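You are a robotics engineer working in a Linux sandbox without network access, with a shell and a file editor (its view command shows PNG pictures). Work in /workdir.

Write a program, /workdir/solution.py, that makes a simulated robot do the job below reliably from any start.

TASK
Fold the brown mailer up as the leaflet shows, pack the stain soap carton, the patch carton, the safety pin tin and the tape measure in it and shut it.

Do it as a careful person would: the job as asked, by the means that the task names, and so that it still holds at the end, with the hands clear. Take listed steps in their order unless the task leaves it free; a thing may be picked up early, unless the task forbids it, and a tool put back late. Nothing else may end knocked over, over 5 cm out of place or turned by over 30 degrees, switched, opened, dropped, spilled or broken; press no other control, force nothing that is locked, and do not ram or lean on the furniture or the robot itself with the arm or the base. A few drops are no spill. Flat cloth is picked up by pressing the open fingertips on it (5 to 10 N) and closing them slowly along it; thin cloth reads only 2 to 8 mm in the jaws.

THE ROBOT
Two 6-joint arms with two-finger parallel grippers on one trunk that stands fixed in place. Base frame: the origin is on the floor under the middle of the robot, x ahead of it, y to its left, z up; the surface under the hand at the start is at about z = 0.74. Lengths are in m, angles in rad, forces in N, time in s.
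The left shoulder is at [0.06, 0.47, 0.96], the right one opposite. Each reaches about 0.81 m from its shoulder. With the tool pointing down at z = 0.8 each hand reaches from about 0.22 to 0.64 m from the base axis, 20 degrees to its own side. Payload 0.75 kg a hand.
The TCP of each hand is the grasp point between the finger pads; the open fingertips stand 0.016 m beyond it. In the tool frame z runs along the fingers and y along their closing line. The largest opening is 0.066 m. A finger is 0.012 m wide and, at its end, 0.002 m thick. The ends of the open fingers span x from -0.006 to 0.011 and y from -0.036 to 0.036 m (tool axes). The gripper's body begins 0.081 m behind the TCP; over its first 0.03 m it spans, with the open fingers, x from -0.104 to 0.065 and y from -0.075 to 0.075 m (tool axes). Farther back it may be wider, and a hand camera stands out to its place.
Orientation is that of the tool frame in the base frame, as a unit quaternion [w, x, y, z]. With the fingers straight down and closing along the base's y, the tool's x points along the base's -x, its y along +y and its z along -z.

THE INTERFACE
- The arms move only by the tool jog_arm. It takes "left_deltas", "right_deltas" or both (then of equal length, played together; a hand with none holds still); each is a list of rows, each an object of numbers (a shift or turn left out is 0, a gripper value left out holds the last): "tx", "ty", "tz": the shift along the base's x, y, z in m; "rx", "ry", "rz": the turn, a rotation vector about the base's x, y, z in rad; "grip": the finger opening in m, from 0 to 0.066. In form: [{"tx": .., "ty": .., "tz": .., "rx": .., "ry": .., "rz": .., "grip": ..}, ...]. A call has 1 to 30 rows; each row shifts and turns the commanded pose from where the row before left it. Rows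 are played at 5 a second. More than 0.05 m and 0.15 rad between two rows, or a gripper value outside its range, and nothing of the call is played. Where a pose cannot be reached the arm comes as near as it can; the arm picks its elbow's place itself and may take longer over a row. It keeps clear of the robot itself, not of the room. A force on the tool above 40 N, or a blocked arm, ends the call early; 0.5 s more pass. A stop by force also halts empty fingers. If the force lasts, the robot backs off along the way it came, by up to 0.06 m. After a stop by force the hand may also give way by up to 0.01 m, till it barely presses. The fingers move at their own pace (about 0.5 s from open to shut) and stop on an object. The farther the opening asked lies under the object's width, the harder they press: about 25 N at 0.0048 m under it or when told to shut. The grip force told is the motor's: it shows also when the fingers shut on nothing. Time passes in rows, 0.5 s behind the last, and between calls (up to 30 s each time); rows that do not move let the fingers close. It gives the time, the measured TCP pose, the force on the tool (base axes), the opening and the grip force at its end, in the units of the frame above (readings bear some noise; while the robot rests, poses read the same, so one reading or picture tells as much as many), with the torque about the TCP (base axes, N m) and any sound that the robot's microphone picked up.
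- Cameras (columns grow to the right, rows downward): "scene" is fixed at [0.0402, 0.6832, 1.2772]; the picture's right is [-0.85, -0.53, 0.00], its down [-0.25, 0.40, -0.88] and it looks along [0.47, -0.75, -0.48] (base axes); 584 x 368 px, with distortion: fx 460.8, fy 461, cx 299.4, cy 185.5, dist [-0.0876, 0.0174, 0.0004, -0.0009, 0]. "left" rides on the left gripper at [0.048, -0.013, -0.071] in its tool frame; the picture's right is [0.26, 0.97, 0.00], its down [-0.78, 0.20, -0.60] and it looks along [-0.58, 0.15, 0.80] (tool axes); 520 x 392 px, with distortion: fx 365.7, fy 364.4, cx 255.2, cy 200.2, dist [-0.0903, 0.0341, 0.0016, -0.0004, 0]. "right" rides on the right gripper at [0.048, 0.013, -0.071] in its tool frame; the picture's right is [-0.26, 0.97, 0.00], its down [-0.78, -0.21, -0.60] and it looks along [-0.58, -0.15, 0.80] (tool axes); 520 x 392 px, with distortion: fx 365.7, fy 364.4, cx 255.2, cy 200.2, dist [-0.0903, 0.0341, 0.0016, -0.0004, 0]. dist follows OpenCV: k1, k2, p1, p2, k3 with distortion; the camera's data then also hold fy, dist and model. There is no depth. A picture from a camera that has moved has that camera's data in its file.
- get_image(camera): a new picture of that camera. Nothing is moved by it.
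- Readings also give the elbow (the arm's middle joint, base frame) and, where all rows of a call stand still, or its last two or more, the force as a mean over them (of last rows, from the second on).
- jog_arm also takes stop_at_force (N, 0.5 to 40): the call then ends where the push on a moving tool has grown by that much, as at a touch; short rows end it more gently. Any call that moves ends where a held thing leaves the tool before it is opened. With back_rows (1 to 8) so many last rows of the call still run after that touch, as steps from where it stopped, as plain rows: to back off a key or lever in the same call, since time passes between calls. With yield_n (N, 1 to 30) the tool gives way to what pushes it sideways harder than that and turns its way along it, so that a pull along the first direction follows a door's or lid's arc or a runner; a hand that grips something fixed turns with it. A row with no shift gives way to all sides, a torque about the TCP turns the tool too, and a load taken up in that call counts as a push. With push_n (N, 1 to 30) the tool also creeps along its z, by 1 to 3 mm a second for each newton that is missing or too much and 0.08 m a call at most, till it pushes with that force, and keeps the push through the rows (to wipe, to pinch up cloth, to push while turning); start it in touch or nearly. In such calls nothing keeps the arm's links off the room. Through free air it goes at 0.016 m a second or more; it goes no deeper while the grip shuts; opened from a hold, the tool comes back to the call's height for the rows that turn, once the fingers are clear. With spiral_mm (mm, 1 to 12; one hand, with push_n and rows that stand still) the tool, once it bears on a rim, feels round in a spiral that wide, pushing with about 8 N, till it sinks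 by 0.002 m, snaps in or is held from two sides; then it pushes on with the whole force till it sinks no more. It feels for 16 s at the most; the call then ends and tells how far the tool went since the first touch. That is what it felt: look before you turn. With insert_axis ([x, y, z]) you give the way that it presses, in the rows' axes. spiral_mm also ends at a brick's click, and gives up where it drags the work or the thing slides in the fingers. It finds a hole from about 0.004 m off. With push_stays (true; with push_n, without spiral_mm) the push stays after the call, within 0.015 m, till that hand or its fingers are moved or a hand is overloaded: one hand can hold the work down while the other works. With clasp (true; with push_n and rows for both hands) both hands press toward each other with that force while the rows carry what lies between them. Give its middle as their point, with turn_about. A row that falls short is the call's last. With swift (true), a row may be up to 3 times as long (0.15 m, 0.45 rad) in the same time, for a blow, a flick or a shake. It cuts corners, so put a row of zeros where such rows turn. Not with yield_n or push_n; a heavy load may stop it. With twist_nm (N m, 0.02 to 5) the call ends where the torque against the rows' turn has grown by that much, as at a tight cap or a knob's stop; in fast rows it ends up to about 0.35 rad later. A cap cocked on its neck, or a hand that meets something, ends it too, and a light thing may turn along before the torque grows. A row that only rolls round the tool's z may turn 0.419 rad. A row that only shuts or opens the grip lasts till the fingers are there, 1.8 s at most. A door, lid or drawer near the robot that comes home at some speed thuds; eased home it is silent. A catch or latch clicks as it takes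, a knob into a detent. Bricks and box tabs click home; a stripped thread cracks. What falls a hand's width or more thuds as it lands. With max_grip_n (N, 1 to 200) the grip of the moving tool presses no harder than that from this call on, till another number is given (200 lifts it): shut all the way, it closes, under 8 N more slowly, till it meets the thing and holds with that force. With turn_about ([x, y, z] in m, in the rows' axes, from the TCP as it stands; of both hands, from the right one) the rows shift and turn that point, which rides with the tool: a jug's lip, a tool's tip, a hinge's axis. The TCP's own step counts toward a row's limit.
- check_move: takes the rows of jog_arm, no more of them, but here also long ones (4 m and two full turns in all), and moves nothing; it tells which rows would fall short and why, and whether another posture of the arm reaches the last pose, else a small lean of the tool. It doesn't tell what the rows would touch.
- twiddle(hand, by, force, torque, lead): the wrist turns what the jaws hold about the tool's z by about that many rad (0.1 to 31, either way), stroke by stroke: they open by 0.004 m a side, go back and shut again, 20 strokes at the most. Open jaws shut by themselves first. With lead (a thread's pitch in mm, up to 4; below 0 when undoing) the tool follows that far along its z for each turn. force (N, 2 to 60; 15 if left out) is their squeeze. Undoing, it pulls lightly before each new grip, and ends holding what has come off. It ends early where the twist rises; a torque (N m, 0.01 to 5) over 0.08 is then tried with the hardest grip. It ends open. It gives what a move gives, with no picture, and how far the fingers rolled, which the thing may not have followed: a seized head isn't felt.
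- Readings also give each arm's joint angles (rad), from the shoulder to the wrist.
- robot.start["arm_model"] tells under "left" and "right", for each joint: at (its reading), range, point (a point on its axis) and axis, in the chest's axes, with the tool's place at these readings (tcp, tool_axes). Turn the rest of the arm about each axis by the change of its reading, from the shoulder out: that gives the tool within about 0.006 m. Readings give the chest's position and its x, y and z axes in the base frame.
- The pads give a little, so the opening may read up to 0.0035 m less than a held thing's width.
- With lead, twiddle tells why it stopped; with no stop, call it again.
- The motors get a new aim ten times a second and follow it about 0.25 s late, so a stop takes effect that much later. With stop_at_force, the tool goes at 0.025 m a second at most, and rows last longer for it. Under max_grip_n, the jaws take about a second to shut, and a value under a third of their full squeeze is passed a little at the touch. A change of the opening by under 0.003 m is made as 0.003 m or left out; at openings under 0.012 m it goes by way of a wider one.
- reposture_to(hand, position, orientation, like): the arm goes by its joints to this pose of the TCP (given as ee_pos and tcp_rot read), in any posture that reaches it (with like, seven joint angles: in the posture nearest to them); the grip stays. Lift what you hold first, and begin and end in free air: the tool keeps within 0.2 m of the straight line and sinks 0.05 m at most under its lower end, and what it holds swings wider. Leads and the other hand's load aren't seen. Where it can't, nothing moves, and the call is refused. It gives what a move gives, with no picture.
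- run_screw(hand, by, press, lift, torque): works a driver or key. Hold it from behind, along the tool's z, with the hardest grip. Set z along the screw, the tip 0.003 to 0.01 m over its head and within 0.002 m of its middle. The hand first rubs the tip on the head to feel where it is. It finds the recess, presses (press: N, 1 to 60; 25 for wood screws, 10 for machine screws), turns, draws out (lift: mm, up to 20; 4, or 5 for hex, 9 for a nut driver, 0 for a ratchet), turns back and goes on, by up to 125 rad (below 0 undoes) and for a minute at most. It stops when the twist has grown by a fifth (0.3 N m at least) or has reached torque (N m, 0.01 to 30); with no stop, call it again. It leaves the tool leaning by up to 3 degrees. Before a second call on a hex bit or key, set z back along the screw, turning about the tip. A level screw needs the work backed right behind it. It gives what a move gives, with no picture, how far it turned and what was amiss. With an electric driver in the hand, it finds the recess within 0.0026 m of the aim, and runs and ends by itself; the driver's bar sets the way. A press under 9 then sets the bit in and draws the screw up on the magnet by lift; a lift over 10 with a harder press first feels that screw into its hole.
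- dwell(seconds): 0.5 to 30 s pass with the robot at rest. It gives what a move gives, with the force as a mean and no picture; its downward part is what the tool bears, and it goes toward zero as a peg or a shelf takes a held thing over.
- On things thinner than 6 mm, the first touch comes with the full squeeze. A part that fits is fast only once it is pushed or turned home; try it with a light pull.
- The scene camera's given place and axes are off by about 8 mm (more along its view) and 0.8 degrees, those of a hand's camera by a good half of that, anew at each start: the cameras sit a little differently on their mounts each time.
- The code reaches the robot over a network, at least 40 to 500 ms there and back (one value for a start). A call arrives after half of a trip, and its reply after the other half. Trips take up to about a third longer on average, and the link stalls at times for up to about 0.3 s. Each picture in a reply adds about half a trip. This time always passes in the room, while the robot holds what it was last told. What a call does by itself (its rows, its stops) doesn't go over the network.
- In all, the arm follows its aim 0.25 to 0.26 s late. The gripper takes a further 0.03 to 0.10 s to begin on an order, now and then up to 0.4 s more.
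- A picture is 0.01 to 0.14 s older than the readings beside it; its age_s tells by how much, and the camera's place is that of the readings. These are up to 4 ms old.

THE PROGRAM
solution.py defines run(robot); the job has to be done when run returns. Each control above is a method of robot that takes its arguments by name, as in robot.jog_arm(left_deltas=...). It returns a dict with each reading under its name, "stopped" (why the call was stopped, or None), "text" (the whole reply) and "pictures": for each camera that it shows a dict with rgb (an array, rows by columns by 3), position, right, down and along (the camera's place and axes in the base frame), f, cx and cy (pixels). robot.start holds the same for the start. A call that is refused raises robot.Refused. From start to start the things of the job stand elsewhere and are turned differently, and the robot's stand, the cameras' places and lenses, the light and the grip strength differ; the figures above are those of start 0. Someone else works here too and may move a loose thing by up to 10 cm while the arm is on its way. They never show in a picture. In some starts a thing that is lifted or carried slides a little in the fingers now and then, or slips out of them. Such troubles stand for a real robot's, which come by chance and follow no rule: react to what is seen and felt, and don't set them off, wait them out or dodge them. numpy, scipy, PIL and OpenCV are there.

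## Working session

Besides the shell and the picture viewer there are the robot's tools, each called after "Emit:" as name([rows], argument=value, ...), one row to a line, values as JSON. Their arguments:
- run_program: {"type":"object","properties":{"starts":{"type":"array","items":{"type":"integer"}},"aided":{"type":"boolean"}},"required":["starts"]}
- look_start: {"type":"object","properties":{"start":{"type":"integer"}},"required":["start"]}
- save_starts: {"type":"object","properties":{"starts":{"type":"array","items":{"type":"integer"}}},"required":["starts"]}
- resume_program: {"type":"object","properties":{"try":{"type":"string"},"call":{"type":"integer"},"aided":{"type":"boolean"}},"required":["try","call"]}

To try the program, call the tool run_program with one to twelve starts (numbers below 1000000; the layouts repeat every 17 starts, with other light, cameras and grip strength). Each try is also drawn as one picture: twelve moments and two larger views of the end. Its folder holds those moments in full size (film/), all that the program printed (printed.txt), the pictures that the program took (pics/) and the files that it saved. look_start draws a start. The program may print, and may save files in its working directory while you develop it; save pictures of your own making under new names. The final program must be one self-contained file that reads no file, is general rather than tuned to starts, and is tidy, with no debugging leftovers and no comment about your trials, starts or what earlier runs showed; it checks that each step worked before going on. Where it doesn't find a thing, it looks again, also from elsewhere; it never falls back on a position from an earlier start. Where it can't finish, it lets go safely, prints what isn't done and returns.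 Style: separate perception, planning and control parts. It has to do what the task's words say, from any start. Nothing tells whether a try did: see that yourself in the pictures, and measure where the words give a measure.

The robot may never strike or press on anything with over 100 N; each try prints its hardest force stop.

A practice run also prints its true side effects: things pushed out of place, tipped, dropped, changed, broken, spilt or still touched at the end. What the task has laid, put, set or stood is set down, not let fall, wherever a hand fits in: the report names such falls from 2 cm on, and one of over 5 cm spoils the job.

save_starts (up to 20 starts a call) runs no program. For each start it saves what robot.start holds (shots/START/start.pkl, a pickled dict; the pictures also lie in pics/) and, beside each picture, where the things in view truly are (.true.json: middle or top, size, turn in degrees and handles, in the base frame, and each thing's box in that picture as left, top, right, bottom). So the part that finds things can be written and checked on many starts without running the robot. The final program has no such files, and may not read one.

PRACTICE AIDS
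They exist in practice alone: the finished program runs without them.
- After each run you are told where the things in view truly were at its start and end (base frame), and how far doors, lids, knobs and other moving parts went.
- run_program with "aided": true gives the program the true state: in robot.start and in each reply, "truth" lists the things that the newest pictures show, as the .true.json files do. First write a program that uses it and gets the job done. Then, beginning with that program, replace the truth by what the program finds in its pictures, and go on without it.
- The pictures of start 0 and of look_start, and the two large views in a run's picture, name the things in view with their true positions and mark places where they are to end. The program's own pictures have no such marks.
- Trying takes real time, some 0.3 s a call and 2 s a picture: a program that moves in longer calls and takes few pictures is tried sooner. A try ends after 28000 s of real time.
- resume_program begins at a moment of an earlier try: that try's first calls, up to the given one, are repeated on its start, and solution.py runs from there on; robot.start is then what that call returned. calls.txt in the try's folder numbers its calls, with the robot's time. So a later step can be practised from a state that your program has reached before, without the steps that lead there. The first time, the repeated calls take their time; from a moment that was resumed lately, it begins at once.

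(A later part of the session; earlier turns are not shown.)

```bash
cd /workdir && cat solution.py && wc -l src/*.py dev/*.py && cat src/a_geometry.py
```

```text
import sys; sys.path[:0]=['/workdir/src','/workdir/dev']
from rig import *
from e_steps import *
def script(j,rig):
    j.mailer.folds['left back ear']=0
    j.pry_side_walls(); rig.mark('pried')
    j.overfold_front_wall(); rig.mark('front')
    j.fold_ears('right'); rig.mark('ears')
    j.roll_side_wall('right'); rig.mark('right side')
def run(robot): aided(robot,Job,script,30,'back')
  178 src/a_geometry.py
  168 src/c_control.py
  108 src/d_skills.py
  119 src/e_steps.py
   18 dev/beam.py
   66 dev/blank.py
   19 dev/bundle.py
   31 dev/calfit.py
   24 dev/calfit2.py
   37 dev/calfit3.py
   92 dev/ctl.py
    7 dev/dry.py
    9 dev/ex.py
   42 dev/fing.py
   35 dev/geo.py
   17 dev/give.py
   25 dev/grip.py
   18 dev/ident.py
   15 dev/ident2.py
   23 dev/kin.py
  119 dev/lib.py
   14 dev/mont.py
   21 dev/proj0.py
   16 dev/rect.py
   24 dev/rect2.py
   92 dev/rig.py
   19 dev/tips.py
  108 dev/view.py
 1464 total
"""Folds the brown mailer, packs the four goods into it and shuts it."""
import cv2
import numpy as np
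from scipy.spatial.transform import Rotation

# =====================================================================================================
# Geometry: the arms and the mailer. Lengths are in mm, the mailer's angles in degrees.
# =====================================================================================================

DEG = np.pi / 180
TABLE = 740.0
UP = np.array([0.0, 0.0, 1.0])
HANDS = ("left", "right")
SIDE = {"left": 1, "right": -1}
OTHER = {"left": "right", "right": "left"}


def sin(degrees):
    return np.sin(degrees * DEG)


def cos(degrees):
    return np.cos(degrees * DEG)


def unit(vector):
    vector = np.asarray(vector, float)
    return vector / np.linalg.norm(vector)


def cross(a, b):
    return np.array([a[1] * b[2] - a[2] * b[1], a[2] * b[0] - a[0] * b[2], a[0] * b[1] - a[1] * b[0]])


def turn(vector):
    """The rotation matrix of a rotation vector (rad)."""
    return cv2.Rodrigues(np.asarray(vector, float))[0]


def turn_of(matrix):
    return Rotation.from_matrix(matrix).as_rotvec()


def heading(degrees):
    return np.array([cos(degrees), sin(degrees), 0.0])


def bearing(vector):
    return np.arctan2(vector[1], vector[0]) / DEG


def tool_axes(pointing, closing):
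    z = unit(pointing)
    y = unit(closing - np.dot(closing, z) * z)
    return np.c_[cross(y, z), y, z]


class Chain:
    """Kinematics of one arm."""
    UPPER, FORE, HAND = np.array([59.55, 0.0, 300.0]), 300.0, 199.7
    RANGE = np.array([[-3.05, 3.05], [-1.81, 1.22], [0.04, 3.10], [-3.05, 3.05], [-1.83, 2.19], [-3.05, 3.05]])
    FLANGE = np.array([[0.0, 0, 1], [0, 1, 0], [-1, 0, 0]])

    def __init__(self, hand):
        self.sign = -SIDE[hand]
        self.shoulder = np.array([60.0, 470.0 * SIDE[hand], 960.0])

    def links(self, q):
        """The TCP, the tool's axes, and each joint's axis and a point on it."""
        s = self.sign
        waist = turn([0, 0, s * q[0]])
        elbow = self.shoulder + waist @ turn([0, q[1], 0]) @ self.UPPER
        fore = waist @ turn([0, q[1] + q[2] - np.pi / 2, 0])
        wrist = elbow + self.FORE * fore[:, 0]
        rolled = fore @ turn([s * q[3], 0, 0])
        bent = rolled @ turn([0, q[4], 0])
        axes = np.array([s * UP, waist[:, 1], waist[:, 1], s * fore[:, 0], rolled[:, 1], s * bent[:, 0]])
        points = np.array([self.shoulder, self.shoulder, elbow, wrist, wrist, wrist])
        return wrist + self.HAND * bent[:, 0], bent @ turn([s * q[5], 0, 0]) @ self.FLANGE, axes, points

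    def pose(self, q):
        return self.links(q)[:2]

    def joints(self, place, axes):
        """The joint angles for a pose, or None where it is out of reach."""
        wrist = place - self.HAND * axes[:, 2] - self.shoulder
        upper, offset = np.linalg.norm(self.UPPER), np.arctan2(self.UPPER[0], self.UPPER[2])
        bend = (wrist @ wrist - upper ** 2 - self.FORE ** 2) / (2 * upper * self.FORE)
        if abs(bend) > 1:
            return None
        bend, waist = np.arccos(bend), np.arctan2(wrist[1], wrist[0])
        lift = np.arctan2(np.hypot(*wrist[:2]), wrist[2])
        lift -= np.arctan2(self.FORE * np.sin(bend), upper + self.FORE * np.cos(bend))
        m = (turn([0, 0, waist]) @ turn([0, lift + bend - np.pi / 2, 0])).T @ axes @ self.FLANGE.T
        q = np.array([self.sign * waist, lift - offset, bend + offset, self.sign * np.arctan2(m[1, 0], -m[2, 0]),
                      np.arccos(np.clip(m[0, 0], -1, 1)), self.sign * np.arctan2(m[0, 1], m[0, 2])])
        return q if np.all((q > self.RANGE[:, 0]) & (q < self.RANGE[:, 1])) else None


CARD = 3.0
WALL_U, WALL_HEIGHT = 66.5, 62.8
LID_U, TUCK_U = 129.3, 259.3
EAR_V, OUTER_V, TOP_V, INNER_V, WING_V = 100.0, 103.3, 166.3, 173.1, 92.0


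def mailer_panels():
    """name: (parent, a point of the crease, the crease's axis, the outline), all in the flat blank's frame:
    u towards the lid, v to the left, w up. Parents come before their children."""
    def both(half):
        return half + [(u, -v) for u, v in half[::-1]]

    panels = {
        "base": (None, (0, 0), (0, 0), both([(-WALL_U, OUTER_V), (WALL_U, OUTER_V)])),
        "front": ("base", (-WALL_U, 0), (0, 1),
                  both([(-118.3, 0.1), (-121.5, 7.8), (-LID_U, 11), (-LID_U, EAR_V), (-WALL_U, EAR_V)])),
        "back": ("base", (WALL_U, 0), (0, -1), both([(WALL_U, EAR_V), (LID_U, EAR_V)])),
        "lid": ("back", (LID_U, 0), (0, -1), both([(LID_U, WING_V), (TUCK_U, WING_V)])),
        "tuck": ("lid", (TUCK_U, 0), (0, -1),
                 both([(TUCK_U, 87.3), (294.8, 87.3), (304.9, 84.4), (312.6, 76.5), (315.3, 66.5)])),
    }
    ear = [(69, EAR_V), (69, 158), (71, 160.8), (111, 160.8), (124.4, 136.3), (127, EAR_V)]
    tabs = [(u, v) for a, b in ((-45, -24), (24, 45)) for u, v in ((a, 232.4), (a + 1, 234.2), (b - 1, 234.2), (b, 232.4))]
    flaps = {
        "front ear": ("front", EAR_V, [(-u, v) for u, v in ear[::-1]]),
        "back ear": ("back", EAR_V, ear),
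        "outer": ("base", OUTER_V, [(-67, OUTER_V), (-67, TOP_V), (67, TOP_V), (67, OUTER_V)]),
        "top": ("{} outer", TOP_V, [(-63.3, TOP_V), (-63, INNER_V), (63, INNER_V), (63.3, TOP_V)]),
        "inner": ("{} top", INNER_V, [(-63, INNER_V), (-60.3, 232.4), *tabs, (60.3, 232.4), (63, INNER_V)]),
        "wing": ("lid", WING_V, [(131.7, WING_V), (133.1, 102.7), (141.2, 115.5), (150.9, 124.4), (161.2, 132.4),
                                 (186.6, 147), (235.3, 147), (253.7, WING_V)]),
    }
    for side, s in SIDE.items():
        for name, (parent, crease, outline) in flaps.items():
            panels[f"{side} {name}"] = (parent.format(side), (0, s * crease), (s, 0), [(u, s * v) for u, v in outline[::s]])
    return {name: (parent, np.array([*point, CARD / 2]), np.array([*axis, 0.0]), np.array(outline, float))
            for name, (parent, point, axis, outline) in panels.items()}


PANELS = mailer_panels()
CREASES = list(PANELS)[1:]


class Mailer:
    """Where the mailer is on the table and how far each of its creases is folded."""

    def __init__(self, x, y, yaw, folds=None):
        self.origin, self.yaw = np.array([x, y, TABLE], float), float(yaw)
        self.folds = {name: 0.0 for name in CREASES} | (folds or {})

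    def but(self, folds):
        return Mailer(*self.origin[:2], self.yaw, self.folds | folds)

    @property
    def axes(self):
        return turn(UP * self.yaw * DEG)

    def at(self, u, v, w=0.0):
        return self.origin + self.axes @ (u, v, w)

    def along(self, u, v, w=0.0):
        return self.axes @ (u, v, w)

    def local(self, place):
        return (place - self.origin) @ self.axes

    def frames(self):
        """For each panel, the turn and shift that take a point of the flat blank to where it is now."""
        frames = {"base": (self.axes, self.origin)}
        for name in CREASES:
            parent, point, axis, _ = PANELS[name]
            axes, origin = frames[parent]
            folded = axes @ turn(axis * self.folds[name] * DEG)
            frames[name] = (folded, origin + axes @ point - folded @ point)
        return frames

    def on(self, panel, u, v, w=CARD / 2):
        axes, origin = self.frames()[panel]
        return origin + axes @ (u, v, w)
```

```bash
cd /workdir && cat src/c_control.py src/d_skills.py
```

```text
from a_geometry import *


# =====================================================================================================
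# Control: soft, sagging joints are steered by a model of their give and friction.
# =====================================================================================================

class Trouble(Exception):
    """A step could not be done."""


class Aim:
    """A pose for a hand: a point of its fingers (in tool axes) at a place, with the force that it is to exert."""

    def __init__(self, place, axes, tip=(0, 0, 0), grip=None, push=(0, 0, 0), pace=None, twist=None, by_joints=False, leaning=False):
        self.place, self.axes, self.tip = place - axes @ tip, axes, np.asarray(tip, float)
        self.grip, self.push = grip, np.asarray(push, float)
        self.pace, self.twist, self.by_joints, self.leaning = pace, twist, by_joints, leaning

    def drawn_back(self, distance, by_joints=True):
        """The same aim, further back along the fingers."""
        return Aim(self.place - distance * self.axes[:, 2], self.axes, grip=self.grip, by_joints=by_joints)


class Grip:
    """The hand stands still until its fingers have reached an opening or met something."""

    def __init__(self, opening):
        self.opening = opening


def fingertip(opening=0.0, finger=0):
    """The end of the finger on the tool's +y (1) or -y (-1) side, or the middle between them (0)."""
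    return np.array([3.2, finger * opening / 2, 16.0])


class Arm:
    SAG = np.array([0.0027, 0.0027, 0.0033, 0.0135, 0.0072, 0.0135])
    GIVE = np.array([0.009, 0.0042, 0.0048, 0.035, 0.013, 0.035])
    FRICTION = np.array([0.0051, 0.0012, 0.004, 0.0022, 0.002, 0.005])
    FRICTION_PER_LOAD = np.array([0, 0.0015, 0.0008, 0.0015, 0.0015, 0])

    def __init__(self, hand, reply):
        self.hand, self.chain = hand, Chain(hand)
        self.errors = np.zeros(18)
        self.read(reply)
        self.anchor()

    def read(self, reply):
        w, x, y, z = reply[self.hand + "_tcp_rot"]
        self.q = np.array(reply[self.hand + "_joint angles"])[[0, 1, 3, 4, 5, 6]]
        solved = self.chain.joints(1000 * np.array(reply[self.hand + "_ee_pos"]), Rotation.from_quat([x, y, z, w]).as_matrix())
        if solved is not None and np.abs(solved - self.q).max() < 0.01:
            self.q = (self.q + solved) / 2
        self.force = np.array(reply.get(self.hand + "_mean force", reply[self.hand + "_wrist_force"]))
        self.moment = np.array(reply[self.hand + "_moment"])
        self.opening, self.squeeze = 1000 * reply[self.hand + "_opening"], reply[self.hand + "_grasp_force"]

    def anchor(self):
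        """Starts afresh from the measured pose, as the robot does after a stop."""
        self.slip, self.goal, self.push, self.settled = np.zeros(6), self.q.copy(), np.zeros(3), 0
        self.command = self.chain.pose(self.servo(self.q))

    def load(self, q):
        """The joint torques (N m) from the arm's weight."""
        _, tool, axes, points = self.chain.links(q)
        shoulder, elbow, wrist = points[0], points[2], points[3]
        masses = ((0.79, shoulder + 0.69 * (elbow - shoulder), 2), (0.32, elbow + 0.35 * (wrist - elbow), 3),
                  (0.41, elbow + 0.84 * (wrist - elbow), 4), (0.12, wrist + 46 * tool[:, 2], 5),
                  (0.6, wrist + 110 * tool[:, 2] - 15 * tool[:, 0], 6))
        moments = np.zeros((6, 3))
        for mass, centre, joints in masses:
            moments[:joints, :2] += 9.81 * mass * (centre - points[:joints])[:, 1::-1] * (-1, 1)
        return (moments * axes).sum(1) / 1000

    def servo(self, q, push=np.zeros(3), tip=np.zeros(3)):
        """The joint angles to ask for, so that the arm stands at q and pushes with a point of its fingers."""
        place, tool, axes, points = self.chain.links(q)
        load, effort = self.load(q), (np.cross(place + tool @ tip - points, push) * axes).sum(1) / 1000
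        friction = self.slip * (self.FRICTION + self.FRICTION_PER_LOAD * np.abs(load - effort))
        return q - self.SAG * load + self.GIVE * effort + friction

    def pose(self, q=None, errors=None):
        """The true pose of the TCP. errors: joint offsets, shift and turn of the arm's foot, and the joints' flex."""
        q, errors = self.q if q is None else q, self.errors if errors is None else errors
        place, axes = self.chain.pose(q + errors[:6] + errors[12:18] * self.load(q))
        foot = turn(errors[9:12])
        return self.chain.shoulder + errors[6:9] + foot @ (place - self.chain.shoulder), foot @ axes

    def where(self, tip):
        place, axes = self.pose()
        return place + axes @ tip

    def readings_for(self, place, axes):
        foot = turn(self.errors[9:12])
        q = self.chain.joints(self.chain.shoulder + (place - self.errors[6:9] - self.chain.shoulder) @ foot, foot.T @ axes)
        if q is None:
            raise Trouble(f"the {self.hand} hand cannot reach {np.round(place)}")
        q = q - self.errors[:6]
        return q - self.errors[12:18] * self.load(q)

    def rows(self, aims, pace, twist):
        """The rows of jog_arm that lead through the aims, at pace mm and twist rad a row at most."""
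        rows = []
        for aim in aims:
            if isinstance(aim, Grip):
                rows += self.rows_to(*self.command, aim.opening)
                continue
            first, last, push = self.goal, self.readings_for(aim.place, aim.axes), self.push
            place, axes = self.pose(first)
            shift, swing = aim.place - place, turn_of(aim.axes @ axes.T)
            count = max(np.linalg.norm(shift) / (aim.pace or pace), np.linalg.norm(swing) / (aim.twist or twist),
                        np.linalg.norm(aim.push - push) / 6, aim.by_joints * np.abs(last - first).max() / twist, 1)
            count = int(np.ceil(count - 0.02))
            for share in np.arange(1, count + 1) / count:
                if aim.by_joints:
                    q = first + share * (last - first)
                else:
                    q = self.readings_for(place + share * shift, turn(share * swing) @ axes)
                if not aim.leaning:
                    self.slip = np.clip(self.slip + (q - self.goal) / 0.002, -1, 1)
                self.goal, self.push = q, push + share * (aim.push - push)
                rows += self.rows_to(*self.chain.pose(self.servo(q, self.push, aim.tip)), aim.grip)
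        return rows

    def rows_to(self, place, axes, grip):
        step = np.r_[(place - self.command[0]) / 1000, turn_of(axes @ self.command[1].T)]
        count = int(max(np.linalg.norm(step[:3]) / 0.0495, np.linalg.norm(step[3:]) / 0.149)) + 1
        row = dict(zip(("tx", "ty", "tz", "rx", "ry", "rz"), (step / count).round(8).tolist()))
        if grip is not None:
            row["grip"] = float(grip) / 1000
        self.command = place, axes
        return [row] * count

    def settle(self):
        """In free air the readings tell where the robot's commanded pose really is."""
        self.settled += 1
        gain = max(1 / self.settled, 0.3)
        (place, axes), (seen_place, seen_axes) = self.command, self.chain.pose(self.servo(self.q))
        self.command = place + gain * (seen_place - place), axes @ turn(gain * turn_of(axes.T @ seen_axes))


class Hands:
    def __init__(self, robot):
        self.robot = robot
        self.arms = {hand: Arm(hand, robot.start) for hand in HANDS}

    def __getitem__(self, hand):
        return self.arms[hand]

    def move(self, aims, pace=45, twist=0.14, wait=0.0, free=(), **options):
        """Leads each hand in aims through its list. free names the hands that end in free air."""
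        rows = {hand: self.arms[hand].rows(way, pace, twist) for hand, way in aims.items()}
        length = max(map(len, rows.values())) + round(5 * wait)
        rows = {hand: some + [{"tx": 0.0}] * (length - len(some)) for hand, some in rows.items()}
        heard = ""
        for first in range(0, length, 30):
            reply = self.robot.jog_arm(**{hand + "_deltas": some[first:first + 30] for hand, some in rows.items()}, **options)
            heard += reply["text"]
            for arm in self.arms.values():
                arm.read(reply)
            if reply["stopped"]:
                for arm in self.arms.values():
                    arm.anchor()
                raise Trouble(reply["stopped"])
        for hand in free:
            self.arms[hand].settle()
        return heard
from c_control import *

OPEN = 66.0


class Skills:
    """Moves of the hands that are told in the mailer's frame."""

    def __init__(self, robot):
        self.robot, self.hands = robot, Hands(robot)
        self.mailer, self.holds = None, {}

    def move(self, aims, **options):
        return self.hands.move(aims, **options)

    def tool(self, lean, toward, closing=None):
        """Tool axes that point down, leaning toward a heading in the mailer's frame."""
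        yaw = self.mailer.yaw
        closing = toward + 90 if closing is None else closing
        return tool_axes(sin(lean) * heading(yaw + toward) - cos(lean) * UP, heading(yaw + closing))

    def lean_to_reach(self, hand, place, toward, least):
        """The smallest lean with which the arm is not stretched out at the place."""
        for lean in range(least, 60):
            wrist = place - 216 * self.tool(lean, toward)[:, 2]
            if np.linalg.norm(wrist - self.hands[hand].chain.shoulder) < 578:
                break
        return lean

    def rise(self, hand, height, grip=None):
        """The aim straight above the hand, with its fingertips at a height over the table."""
        place, axes = self.hands[hand].pose(self.hands[hand].goal)
        place = place + axes @ fingertip()
        return Aim(np.r_[place[:2], max(place[2], TABLE + height)], axes, fingertip(), grip)

    def over(self, hand, u, v, w):
        return Aim(self.mailer.at(u, v, w), self.tool(0, 0), fingertip(), by_joints=True)

    def park(self, hand):
        s = SIDE[hand]
        return Aim(self.mailer.at(-20, 400 * s, 170), self.tool(0, -40 * s), fingertip(), by_joints=True)

    # ----- holding the mailer down

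    def hold_way(self, hand, u, v, toward, lean=0, opening=50, over=60, drag=(0, 0, 0)):
        """The way to a spot just over the place where two fingertips are to hold the mailer down."""
        place = self.mailer.at(u, v, CARD)
        axes = self.tool(max(self.lean_to_reach(hand, spot, toward, lean) for spot in (place, place + drag)), toward)
        self.holds[hand] = place, axes
        return [Aim(place - over / -axes[2, 2] * axes[:, 2], axes, fingertip(), opening, by_joints=True),
                Aim(place + 14 * UP, axes, fingertip(), pace=30)]

    def pressing(self, hand, force=15, push=np.zeros(3), pace=8):
        place, axes = self.holds[hand]
        return Aim(place, axes, fingertip(), push=push - force * UP, pace=pace)

    def press_way(self, hand, force=18):
        return [self.pressing(hand, 0), self.pressing(hand, force)]

    def unhold_way(self, hand, height=60):
        place, axes = self.holds.pop(hand)
        return [Aim(place + 10 * UP, axes, fingertip(), pace=10), Aim(place - height / -axes[2, 2] * axes[:, 2], axes, fingertip())]

    def drag(self, x, y, yaw, force=10):
        """Slides the mailer to a new place under the holding hands."""
        start, self.mailer, ways = self.mailer, Mailer(x, y, yaw, self.mailer.folds), {}
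        for hand, (place, axes) in self.holds.items():
            self.holds[hand] = self.mailer.at(*start.local(place)), self.mailer.axes @ start.axes.T @ axes
        longest = max(np.linalg.norm(self.holds[hand][0] - self.hands[hand].where(fingertip())) for hand in self.holds)
        for hand in self.holds:
            shift = self.holds[hand][0] - self.hands[hand].where(fingertip())
            pull = 0.55 * force * shift / max(np.linalg.norm(shift), 5)
            ways[hand] = [self.pressing(hand, force, pull, max(15 * np.linalg.norm(shift) / longest, 0.1)), self.pressing(hand, force)]
        self.move(ways)

    # ----- getting a flat flap off the table

    def pry(self, hand, panel, edge, outward, depth, finger, angle=45, gap=7, force=14, squeeze=8):
        """One fingertip (the heel) presses at a flat flap's crease, the other (the toe) squeezes its edge, and
        the hand tilts. The crease keeps the flap off the table afterwards."""
        arm, out = self.hands[hand], heading(self.mailer.yaw + outward)
        span = min(depth + 1, OPEN - gap)
        wide, heel = span + gap, self.mailer.on(panel, *edge, CARD) - span * out

        def axes(tilt):
            return turn(cross(out, UP) * tilt * DEG) @ tool_axes(-UP, finger * out)

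        def aim(tilt, opening, grip=None, up=0, force=0, **how):
            return Aim(heel + up * UP, axes(tilt), fingertip(opening, -finger), grip, -force * UP, **how)

        self.move({hand: [aim(1, wide, wide, 75, by_joints=True), aim(1, wide, up=10, pace=30), aim(1, wide, pace=6),
                          aim(1, wide, force=force)]}, max_grip_n=squeeze)
        heel = arm.where(fingertip(wide, -finger))
        self.move({hand: [Aim(heel + wide * out - CARD * UP, axes(-6), fingertip(wide, finger), push=-force * UP, twist=0.06, leaning=True)]})
        step = heel[2] - arm.where(fingertip(wide, finger))[2]
        level = 0.4 - step / wide / DEG
        print(f"   heel {heel[2] - TABLE:.1f} step {step:.1f}")
        self.move({hand: [aim(level, wide, force=force, twist=0.04, leaning=True), aim(level, wide, force=force, leaning=True),
                          aim(level, span - 3, span - 16, force=force, leaning=True)]}, wait=0.8)
        caught = arm.opening
        print("   tips", self.mailer.local(arm.where(fingertip(caught, -finger))), self.mailer.local(arm.where(fingertip(caught, finger))))
        heel = arm.where(fingertip(caught, -finger))
        self.move({hand: [aim(2, caught, force=force, twist=0.04, leaning=True), aim(angle, caught, force=force, twist=0.11)]}, wait=0.2)
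        held = arm.opening > caught - 3.5
        self.move({hand: [aim(0.6 * angle, caught, force=3), aim(0.6 * angle, wide, wide, 1), Grip(wide),
                          aim(0.6 * angle, wide, up=8), aim(0.6 * angle, wide, up=60)]}, free=[hand])
        self.mailer.folds[panel] = 0.55 * (angle - 9.5) * held
        return held
```

```bash
cd /workdir && cat src/e_steps.py dev/rig.py
```

```text
from d_skills import *


class Job(Skills):
    lane = -200

    def wing_pinch(self, back, wing, away=0, grip=None, tilt=0, lid=None, **how):
        """The right hand's aim with the right wing between its fingers, for given folds of the back wall and
        the wing, and with the base tilted about the front crease."""
        state = self.mailer.but({"back": back, "lid": min(back, 8) if lid is None else lid, "right wing": wing})
        axes, pivot, swing = state.frames()["right wing"][0], state.at(-WALL_U, 0), turn(state.along(0, -tilt * DEG))
        place = pivot + swing @ (state.on("right wing", 210, -129 - away) - pivot)
        return Aim(place, swing @ tool_axes(axes[:, 1], -axes[:, 2]), fingertip(), grip, **how)

    def raise_lid(self):
        self.pry("right", "right wing", (210, -147), -90, 55, -1)
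        self.look()
        self.move({"left": self.hold_way("left", -10, 60, -70) + self.press_way("left"),
                   "right": [self.rise("right", 110), self.wing_pinch(0, 42, 45, 56, by_joints=True), self.wing_pinch(0, 42, 16)]}, free=["right"])
        self.move({"right": [self.wing_pinch(0, 42, pace=10), Grip(0)]}, max_grip_n=200)
        self.move({"right": [self.wing_pinch(*folds) for folds in ((10, 36), (25, 28), (40, 20), (60, 10), (82, 0))]}, pace=30, wait=1)
        self.move({"right": [self.wing_pinch(62, 5), self.wing_pinch(40, 10, lid=3)]}, pace=30)
        self.move({"left": self.unhold_way("left")}, free=["left"])
        self.mailer = Mailer(388, self.lane, 0, self.mailer.folds | {"back": 40, "lid": 3, "right wing": 10})
        self.move({"right": [self.wing_pinch(40, 10, lid=3)]}, pace=20)
        self.look()

    def crease_front_wall(self):
        self.move({"left": self.hold_way("left", -105, 40, -90, opening=20) + self.press_way("left")})
        self.move({"right": [self.wing_pinch(42, 10 - tilt / 5, tilt=tilt, lid=5) for tilt in (10, 20, 30, 40, 52)]}, pace=30, wait=1)
        self.move({"right": [self.wing_pinch(40, 10 - tilt / 5, tilt=tilt, lid=3) for tilt in (40, 26)]}, pace=30)
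        self.move({"left": self.unhold_way("left", 90)}, free=["left"])
        self.move({"right": [self.wing_pinch(38, 10 - tilt / 5, tilt=tilt, lid=2) for tilt in (13, 0)]}, pace=30)
        self.mailer.folds["front"] = 20
        self.look()

    def overfold_back_wall(self):
        self.move({"left": self.hold_way("left", 0, 158, -90, 38, OPEN, 90) + self.press_way("left")})
        self.move({"right": [self.wing_pinch(back, 10 - (back - 40) / 4.5) for back in np.linspace(50, 150, 8)]}, pace=30)
        self.move({"right": []}, wait=4)
        self.look()
        self.move({"right": [self.wing_pinch(back, -8, lid=(back - 90) / 8) for back in (135, 120, 105, 90)]
                   + [Grip(40), self.wing_pinch(90, -8, 60, lid=0)]}, pace=30, free=["right"])
        self.mailer.folds.update({"back": 87, "lid": 0, "right wing": 0})
        self.look()

    def pry_side_walls(self):
        self.move({"left": self.unhold_way("left", 80) + [self.park("left")], "right": [self.over("right", -35, -200, 100)]}, free=HANDS)
        self.pry("right", "right inner", (-36, -234.2), -90, 61, -1)
        self.move({"right": [self.over("right", -45, -100, 100), self.over("right", -45, 100, 100)]})
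        self.pry("right", "left inner", (-36, 234.2), 90, 61, 1)
        self.look()

    def overfold_front_wall(self):
        def aim(fold, reach, lean, opening, forward=0, up=0, **how):
            axes = self.tool(lean, 0, 0)
            edge = self.mailer.but({"front": fold}).on("front", -WALL_U - reach, -28, 0)
            return Aim(edge + self.mailer.along(forward, 0, up), axes, fingertip(opening, -1), opening, **how)

        def on_edge(fold, forward, **how):
            return aim(fold, WALL_HEIGHT, 10, 58, forward + 2.5, -15, **how)
        start = self.mailer.folds["front"]
        self.move({"right": [self.over("right", -60, -28, 90), aim(start, WALL_HEIGHT, 10, 58, -10, 50, by_joints=True), on_edge(start, -9)]}, free=["right"])
        self.move({"left": self.hold_way("left", 37, 80, -66, 34, 26, 70) + self.press_way("left")})
        push = self.mailer.along(3, 0, 0)
        self.move({"right": [on_edge(fold, 1, pace=10, push=push) for fold in (start, 35, 50)] + [on_edge(70, 1, push=push)]
                   + [aim(fold, 50, 10, opening, push=push) for fold, opening in ((90, 58), (110, 58), (136, 40))]}, pace=16, wait=4)
        self.look()
        self.move({"right": [aim(120, 56, 10, 40), aim(100, 62, 10, 40, up=10), aim(90, 62, 10, 40, -10, 35)]}, pace=20, free=["right"])
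        self.mailer.folds["front"] = 84
        self.look()

    def fold_ears(self, hand):
        s = SIDE[hand]
        self.move({hand: [self.over(hand, -50, s * 230, 110)]})
        for wall, end, lean, height in (("back", 1, 55, 30), ("front", -1, 25, 35)):
            ear = f"{hand} {wall} ear"

            def aim(fold, reach=40, off=0, up=0, **how):
                place = self.mailer.but({ear: fold}).on(ear, end * (WALL_U + height), s * (EAR_V + reach), -6 - off)
                slew = np.interp(fold, (0, 90, 160), (-15, 5, 42))
                return Aim(place + up * UP, self.tool(lean, -s * (90 - end * slew)), fingertip(), 0, **how)
            self.move({hand: [aim(0, off=12).drawn_back(90), aim(0, off=12)]}, free=[hand])
            self.move({hand: [aim(fold) for fold in (0, 30, 60, 90, 115, 140, 160)]}, pace=22, wait=2.4)
            self.look()
            self.move({hand: [aim(125), aim(95), aim(90, off=25, up=20), aim(90, off=70, up=70)]}, pace=30, free=[hand])
            self.mailer.folds[ear] = 92
        self.look()

    def roll_side_wall(self, hand):
        s, u = SIDE[hand], -38

        def aim(inward, w, lean, opening=0, grip=None, **how):
            """The inner finger's tip, inward of the side wall's crease."""
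            return Aim(self.mailer.at(u, s * (OUTER_V - inward), w), self.tool(lean, -s * 90, 90), fingertip(opening, -s),
                       opening if grip is None else grip, **how)

        def under_edge(fold, lean, short=0, **how):
            edge = self.mailer.local(self.mailer.but({f"{hand} outer": fold}).on(f"{hand} inner", u, s * 234.2, 0))
            slope = 112 - lean
            return aim(OUTER_V - s * edge[1] + 16 * cos(slope) + 2 * cos(lean) - short, edge[2] - 16 * sin(slope), lean, **how)

        def on_inner(swing, lean, spread=False, reach=40):
            inward = np.interp(swing, (110, 180), (0, 6.8)) - reach * cos(swing) - 2 * sin(swing)
            w = np.interp(swing, (110, 180), (71, 64.5)) + reach * sin(swing) - 2 * cos(swing)
            return aim(inward, w, lean, min((inward + 4) / cos(lean) + spread - 1, OPEN) if spread else 0)

        self.move({hand: [under_edge(0, 46, 10).drawn_back(70), under_edge(0, 46, 10)]}, free=[hand])
        self.move({hand: [under_edge(0, 46, -2, pace=8)] + [under_edge(fold, 46, -2) for fold in (10, 22, 35, 50)]}, pace=20)
        self.look()
        self.move({hand: [aim(-28, 103, 42), aim(0, 111, 38), on_inner(120, 34), on_inner(140, 28)]}, pace=20)
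        self.look()
        for a in (on_inner(145, 25, 16), on_inner(165, 23, 6), on_inner(185, 20, 1), on_inner(210, 14, 1), on_inner(235, 7, 1), on_inner(255, 0, 1)):
            self.move({hand: [a]}, pace=15)
        self.look()
        self.move({hand: [aim(8.3, 24, 0, 10, 0), Grip(0)]}, max_grip_n=15)
        self.look()
        self.move({hand: [aim(20, 24, 0, 34), Grip(34), aim(20, 100, 0, 34)]}, free=[hand])
        self.look()
import sys; sys.path[:0]=['/workdir/src','/workdir/dev']
from view import *
import copy,traceback
def errors0(start=0):
    X=pickle.load(open(f'/workdir/dev/X_{start}.pkl','rb'))
    return {h:np.r_[x['off'],x['bt']*1e3,x['br'],x['flex']] for h,x in X.items()}
class Dry:
    def __init__(s): s.start=pickle.load(open('/workdir/shots/0/start.pkl','rb')); s.time=0
    def jog_arm(s,**k):
        s.time+=0.9+0.2*max(len(v) for n,v in k.items() if 'deltas' in n); r={'text':'','stopped':None,'time':s.time}
        for h,a in s.job.hands.arms.items():
            p,R=a.chain.pose(a.goal); q=a.goal; x,y,z,w=Rotation.from_matrix(R).as_quat(); g=[w_['grip'] for w_ in k.get(h+'_deltas',[]) if 'grip' in w_]
            r.update({h+'_ee_pos':p/1e3,h+'_tcp_rot':[w,x,y,z],h+'_joint angles':[q[0],q[1],0,*q[2:]],h+'_wrist_force':-a.push,h+'_opening':g[-1] if g else a.opening/1e3,h+'_grasp_force':0,h+'_moment':[0,0,0]})
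        return r
    def get_image(s,camera): return {}
TRACE={h:[] for h in HANDS}
_rows_to=Arm.rows_to
def rows_to(a,place,axes,grip):
    r=_rows_to(a,place,axes,grip)
    if grip is not None: a.asked=grip
    TRACE[a.hand]+=[(*a.pose(a.goal),max(getattr(a,'asked',66),3))]*len(r); return r
Arm.rows_to=rows_to
def swept(m,job,k,transit):
    n=max(len(v) for q,v in k.items() if 'deltas' in q); worst={}; T={}
    for h in HANDS: T[h]=TRACE[h][:n]; del TRACE[h][:n]
    for i in range(n):
        poses={h:T[h][min(i,len(T[h])-1)] if T[h] else (*job.hands[h].pose(),job.hands[h].opening) for h in HANDS}
        for c,d in clearance(m,poses,4).items():
            if ('fing' in c and d>-3 and c.split('~')[1] not in('beam','hand')) or (not transit and 'fing' in c and c.split('~')[1] not in('beam','hand')): continue
            if c not in worst or d<worst[c][0]: worst[c]=(d,i)
    return ' '.join(f'{c}:{d:.0f}@{i}' for c,(d,i) in worst.items())
class Rig:
    """logging proxy for the robot"""
    def __init__(s,robot):
        s.robot=robot; s.start=robot.start; s.Refused=getattr(robot,'Refused',Exception); s.log=[{}]; s.true=None; s.marks={}; s.dry=isinstance(robot,Dry); s.shown=None; s.quiet=False; s.pending=None; s.time=0; s.items={}
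    def bind(s,job,run=None,mark=None,start=0):
        s.job=job; s.robot.job=job if s.dry else None
        if start is not None:
            for h,e in errors0(start).items(): job.hands[h].errors=e
        if run:
            s.log=load(run); s.marks=s.log[0]['marks']; n,state,s.true=s.marks[mark]; s.log=s.log[:n+1]
            for k,v in copy.deepcopy(state).items():
                if k=='arms':
                    for h,a in v.items(): job.hands[h].__dict__.update(a)
                elif k=='eyes': job.eyes.__dict__.update(v)
                else: setattr(job,k,v)
            s.shown=s.true
        s.take(s.start)
    def take(s,r):
        if 'truth' in r:
            s.true=true_mailer(r['truth'],s.true)
            for t in r['truth']:
                if 'mailer' not in t['name']: s.items[t['name']]=t
    def mark(s,name):
        s.flush(); j=s.job; state={k:v for k,v in j.__dict__.items() if k not in('hands','robot','eyes','rig') and not callable(v)}; state['arms']={h:a.__dict__ for h,a in j.hands.arms.items()}
        if hasattr(j,'eyes'): state['eyes']={k:v for k,v in j.eyes.__dict__.items() if k not in('hands','robot') and not callable(v)}
        s.marks[name]=(len(s.log)-1,copy.deepcopy(state),s.true); print(f'== {name}: call {len(s.log)-1} t={s.time:.0f}',mstr(s.true) if s.true else '')
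    def flush(s):
        if s.pending is None: return
        r,k,goals,where=s.pending; s.pending=None; m=s.job.mailer if s.dry or s.true is None else s.true; e=s.log[-1]; out=[]
        for h,a in s.job.hands.arms.items(): a.read(r)
        e.update(mailer=copy.deepcopy(m),poses={h:(*a.pose(),a.opening) for h,a in s.job.hands.arms.items()},time=r['time'],text=r['text'],cmd={h:(a.command,a.goal.copy(),a.q.copy()) for h,a in s.job.hands.arms.items()},items=dict(s.items))
        if m is None: return
        for h,a in s.job.hands.arms.items():
            if h+'_deltas' in k or (h in s.job.holds and np.linalg.norm(a.pose()[0]-a.pose(goals[h])[0])>5):
                p,R=a.pose(); g=a.pose(goals[h])[0]; f=lambda v:','.join('%.0f'%x for x in v)
                out.append(f'{h[0].upper()} {f(m.local(p+R@fingertip()))}'+('' if s.dry else f' e{f((p-g)@m.axes)} F{f(a.force@m.axes)}')+f' o{a.opening:.0f}'+(f' g{a.squeeze:.0f}' if 1<a.squeeze<20 else ''))
        snd=[l for l in r['text'].split('\n') if 'sound' in l or 'click' in l]
        if not s.quiet or r['stopped']: print(len(s.log)-1,where,' | '.join(out),'|',mstr(m,old=s.shown),s.sweep,*snd,(r['stopped'] or '')[:90]); s.shown=copy.deepcopy(m)
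    clear=False
    def jog_arm(s,**k):
        s.sweep=swept(s.job.mailer,s.job,k,True) if s.dry else ''
        s.flush(); r=s.last=s.robot.jog_arm(**k); s.log.append({}); s.take(r); s.time=r["time"]
        fr=[f.name for f in traceback.extract_stack() if f.name not in('move','jog_arm')][-1]
        s.pending=(r,k,{h:a.goal.copy() for h,a in s.job.hands.arms.items()},fr[:10]); s.flush(); return r
    def get_image(s,camera):
        r=s.robot.get_image(camera=camera); s.take(r); s.log.append(dict(s.log[-1],picture=r.get('pictures',{}).get(camera),camera=camera,q={h:a.q.copy() for h,a in s.job.hands.arms.items()},belief=copy.deepcopy(getattr(s.job,'mailer',None)))); return r
    def save(s):
        s.flush(); s.log[0]={'marks':s.marks}; pickle.dump(s.log,open('/tmp/dry.pkl' if s.dry else 'log.pkl','wb'))
def aided(robot,Job,script,run=None,mark=None,clear=False):
    rig=Rig(robot); job=Job(rig); rig.clear=clear or rig.dry
    if rig.dry and not run: rig.true=Mailer(346.2,-150.9,-13.88)
    rig.bind(job,run,mark); job.rig=rig
    if not run: job.mailer=copy.deepcopy(rig.true)
    def look(*a,**k):
        if not rig.dry:
            for c in a or ('scene',): rig.get_image(c)
            job.mailer=copy.deepcopy(rig.true)
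    job.look=look
    try: script(job,rig)
    except Exception: print(traceback.format_exc()[-900:])
    finally: rig.save()
```

Emit:
resume_program(try="runs/030_start0", call=32, aided=true)

```text
start 0: the program ran to its end; ended at 175 s after 38 calls; force stops 1, the hardest at 41 N; side effects: kit mailer right inner is still touched; picture: runs/034_start0/film.png
truly, at the start (base frame, m): brown mailer middle [0.346, -0.151, 0.741], turned -104.0 degrees; stain soap carton middle [0.353, 0.232, 0.757], turned 0.0 degrees; brown mailer inside top [0.35, -0.152, 0.743], turned -104.0 degrees; patch carton middle [0.475, 0.148, 0.756], turned 0.0 degrees; safety pin tin middle [0.353, 0.148, 0.757], turned -90.0 degrees; tape measure middle [0.477, 0.232, 0.756], turned 0.0 degrees; brown mailer front wall middle [0.251, -0.127, 0.741], turned to 0.0 degrees (shut 90.0, open 0.0); brown mailer left outer wall middle [0.379, -0.02, 0.741], turned to 0.0 degrees (shut 90.0, open 0.0); brown mailer back wall middle [0.441, -0.174, 0.741], turned to -0.0 degrees (shut 90.0, open 0.0); brown mailer left front ear middle [0.283, -0.002, 0.741], turned to -0.0 degrees (shut 90.0, open 0.0); brown mailer left wall top middle [0.387, 0.014, 0.741], turned to 0.0 degrees (shut 90.0, open 0.0); brown mailer left back ear middle [0.471, -0.048, 0.741], turned to 0.0 degrees (shut 90.0, open 0.0); brown mailer left inner wall middle [0.395, 0.047, 0.741], turned to 0.0 degrees (shut 90.0, open 0.0); brown mailer right outer wall middle [0.314, -0.282, 0.741], turned to 0.0 degrees (shut 90.0, open 0.0); brown mailer right back ear middle [0.409, -0.3, 0.741], turned to 0.0 degrees (shut 90.0, open 0.0); brown mailer right wall top middle [0.305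, -0.316, 0.741], turned to 0.0 degrees (shut 90.0, open 0.0)
truly, at the end (base frame, m): brown mailer middle [0.382, -0.205, 0.741], turned -90.0 degrees; stain soap carton middle [0.353, 0.232, 0.757], turned 0.0 degrees; brown mailer inside top [0.386, -0.205, 0.743], turned -90.0 degrees; patch carton middle [0.475, 0.148, 0.756], turned 0.0 degrees; safety pin tin middle [0.353, 0.148, 0.757], turned -90.0 degrees; tape measure middle [0.477, 0.232, 0.756], turned 0.0 degrees; brown mailer right wall top middle [0.381, -0.308, 0.808], turned to 1.7 degrees (shut 90.0, open 0.0); brown mailer right inner wall middle [0.382, -0.278, 0.819], turned to 73.0 degrees (shut 90.0, open 0.0); brown mailer right front ear middle [0.328, -0.305, 0.782], turned to 90.0 degrees (shut 90.0, open 0.0); brown mailer left back ear middle [0.461, -0.076, 0.769], turned to -1.3 degrees (shut 90.0, open 0.0); brown mailer left outer wall middle [0.382, -0.07, 0.742], turned to 0.1 degrees (shut 90.0, open 0.0); brown mailer right outer wall middle [0.381, -0.309, 0.773], turned to 90.2 degrees (shut 90.0, open 0.0); brown mailer left wall top middle [0.382, -0.036, 0.742], turned to -0.1 degrees (shut 90.0, open 0.0); brown mailer right back ear middle [0.432, -0.305, 0.781], turned to 90.1 degrees (shut 90.0, open 0.0); brown mailer back wall middle [0.461, -0.205, 0.771], turned to 67.0 degrees (shut 90.0, open 0.0); brown mailer front wall middle [0.301, -0.205, 0.769], turned to 62.5 degrees (shut 90.0, open 0.0)
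truly, parts that move: brown mailer front wall turns from 90 (shut) to 0 (open) degrees: 0 at the start, 0 to 127.1 on the way, 62.5 at the end; brown mailer left outer wall turns from 90 (shut) to 0 (open) degrees: 0 at the start, -0.1 to 0.1 on the way, 0.1 at the end; brown mailer back wall turns from 90 (shut) to 0 (open) degrees: -0 at the start, -0 to 79.9 on the way, 67 at the end; brown mailer left front ear turns from 90 (shut) to 0 (open) degrees: -0 at the start, -0 to 0.8 on the way, 0.6 at the end; brown mailer left wall top turns from 90 (shut) to 0 (open) degrees: 0 at the start, -0.2 to 1.3 on the way, -0.1 at the end; brown mailer left back ear turns from 90 (shut) to 0 (open) degrees: 0 at the start, -1.3 to 0 on the way, -1.3 at the end; brown mailer left inner wall turns from 90 (shut) to 0 (open) degrees: 0 at the start, 0 to 46.5 on the way, 20 at the end; brown mailer right outer wall turns from 90 (shut) to 0 (open) degrees: 0 at the start, -0.1 to 90.3 on the way, 90.2 at the end
40.3 235.5  -1.1]
43 pry R -36,197,25 e-1,-1,4 F-0,-2,17 o60 g7 | @390,-201,2.5 li=46  
44 pry R -38,207,75 e-1,0,-0 F-0,-0,-3 o66 | @377,-205,-1.8 li=20  
== pried: call 45 t=111 @377,-205,-1.8 F=22 B=78 L=4 lbe=-1 li=20 rbe=-1 rt=-1 ri=14 rw=-2
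46 overfold_f R -104,-27,22 e-0,1,8 F0,0,1 o60 |   
47 overfold_f L 38,81,4 e1,0,1 F-1,1,22 o26 |   
48 overfold_f R -16,-26,46 e0,-0,5 F-5,-2,2 o40 g2 | @380,-207,-0.2 F=127  
49 overfold_f R -16,-26,46 e0,-0,5 F-5,-2,2 o40 g2 |   
51 overfold_f R -59,-26,106 e-0,2,4 F2,2,-2 o40 | F=73  
== front: call 52 t=131 @381,-206,-0.1 F=73 B=78 L=4 lbe=-1 li=20 rbe=-1 rt=-1 ri=15 rw=-2
53 fold_ears R -50,-231,114 e0,-2,4 F3,-0,-2 o40 | rt=0  
54 fold_ears R 92,-139,31 e0,1,4 F1,-0,0 o0 g19 | rt=-1  
55 fold_ears R 51,-67,36 e-2,-1,1 F1,-0,-1 o0 | B=67 rbe=142  
57 fold_ears R 40,-178,117 e-2,-1,2 F-1,1,-3 o0 g20 | rbe=80 rt=0  
58 fold_ears R -95,-141,31 e0,-1,2 F1,-1,0 o0 g20 | rt=-1  
59 fold_ears R -56,-67,41 e0,-2,0 F-2,-2,1 o0 g20 | F=62 rfe=146  
61 fold_ears R -48,-178,120 e-1,-1,-1 F-1,0,-2 o0 | rfe=82 rt=0  
== ears: call 62 t=160 @380,-207,-0.2 F=62 B=67 L=5 lbe=-1 li=20 rfe=82 rbe=80 ri=15 rw=-2
63 roll_side_ R -38,-236,3 e-0,-1,1 F0,-0,0 o0 g20 | rt=-1  
64 roll_side_ R -37,-168,96 e1,-3,0 F3,-1,-3 o0 g20 | ro=36 rt=9 ri=36  
66 roll_side_ R -37,-71,99 e1,0,3 F-3,-1,2 o0 | rfe=86 rbe=87 ro=84 rt=13 ri=48  
68 roll_side_ R -36,-95,84 e2,-1,4 F1,-0,4 o58 | rfe=89 rbe=89 ro=88 rt=11 ri=45  
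69 roll_side_ R -35,-89,73 e3,-4,6 F-6,-7,11 o55 | ro=90 rt=4 ri=69  
70 roll_side_ R -36,-89,71 e3,-6,18 F-4,-5,12 o55 | @382,-205,-0.1 rt=2 ri=73  stopped in row 1 (right hand): the force on the tool passed its limit at 41 N (the reading
Traceback (most recent call last):
  File "/workdir/dev/rig.py", line 90, in aided
    try: script(job,rig)
         ~~~~~~^^^^^^^^^
  File "solution.py", line 9, in script
    j.roll_side_wall('right'); rig.mark('right side')
    ~~~~~~~~~~~~~~~~^^^^^^^^^
  File "/workdir/src/e_steps.py", line 114, in roll_side_wall
    self.move({hand: [a]}, pace=15)
    ~~~~~~~~~^^^^^^^^^^^^^^^^^^^^^^
  File "/workdir/src/d_skills.py", line 14, in move
    return self.hands.move(aims, **options)
           ~~~~~~~~~~~~~~~^^^^^^^^^^^^^^^^^
  File "/workdir/src/c_control.py", line 165, in move
    raise Trouble(reply["stopped"])
c_control.Trouble: stopped in row 1 (right hand): the force on the tool passed its limit at 41 N (the readings are from after the stop); the commanded pose is now the measured one
```

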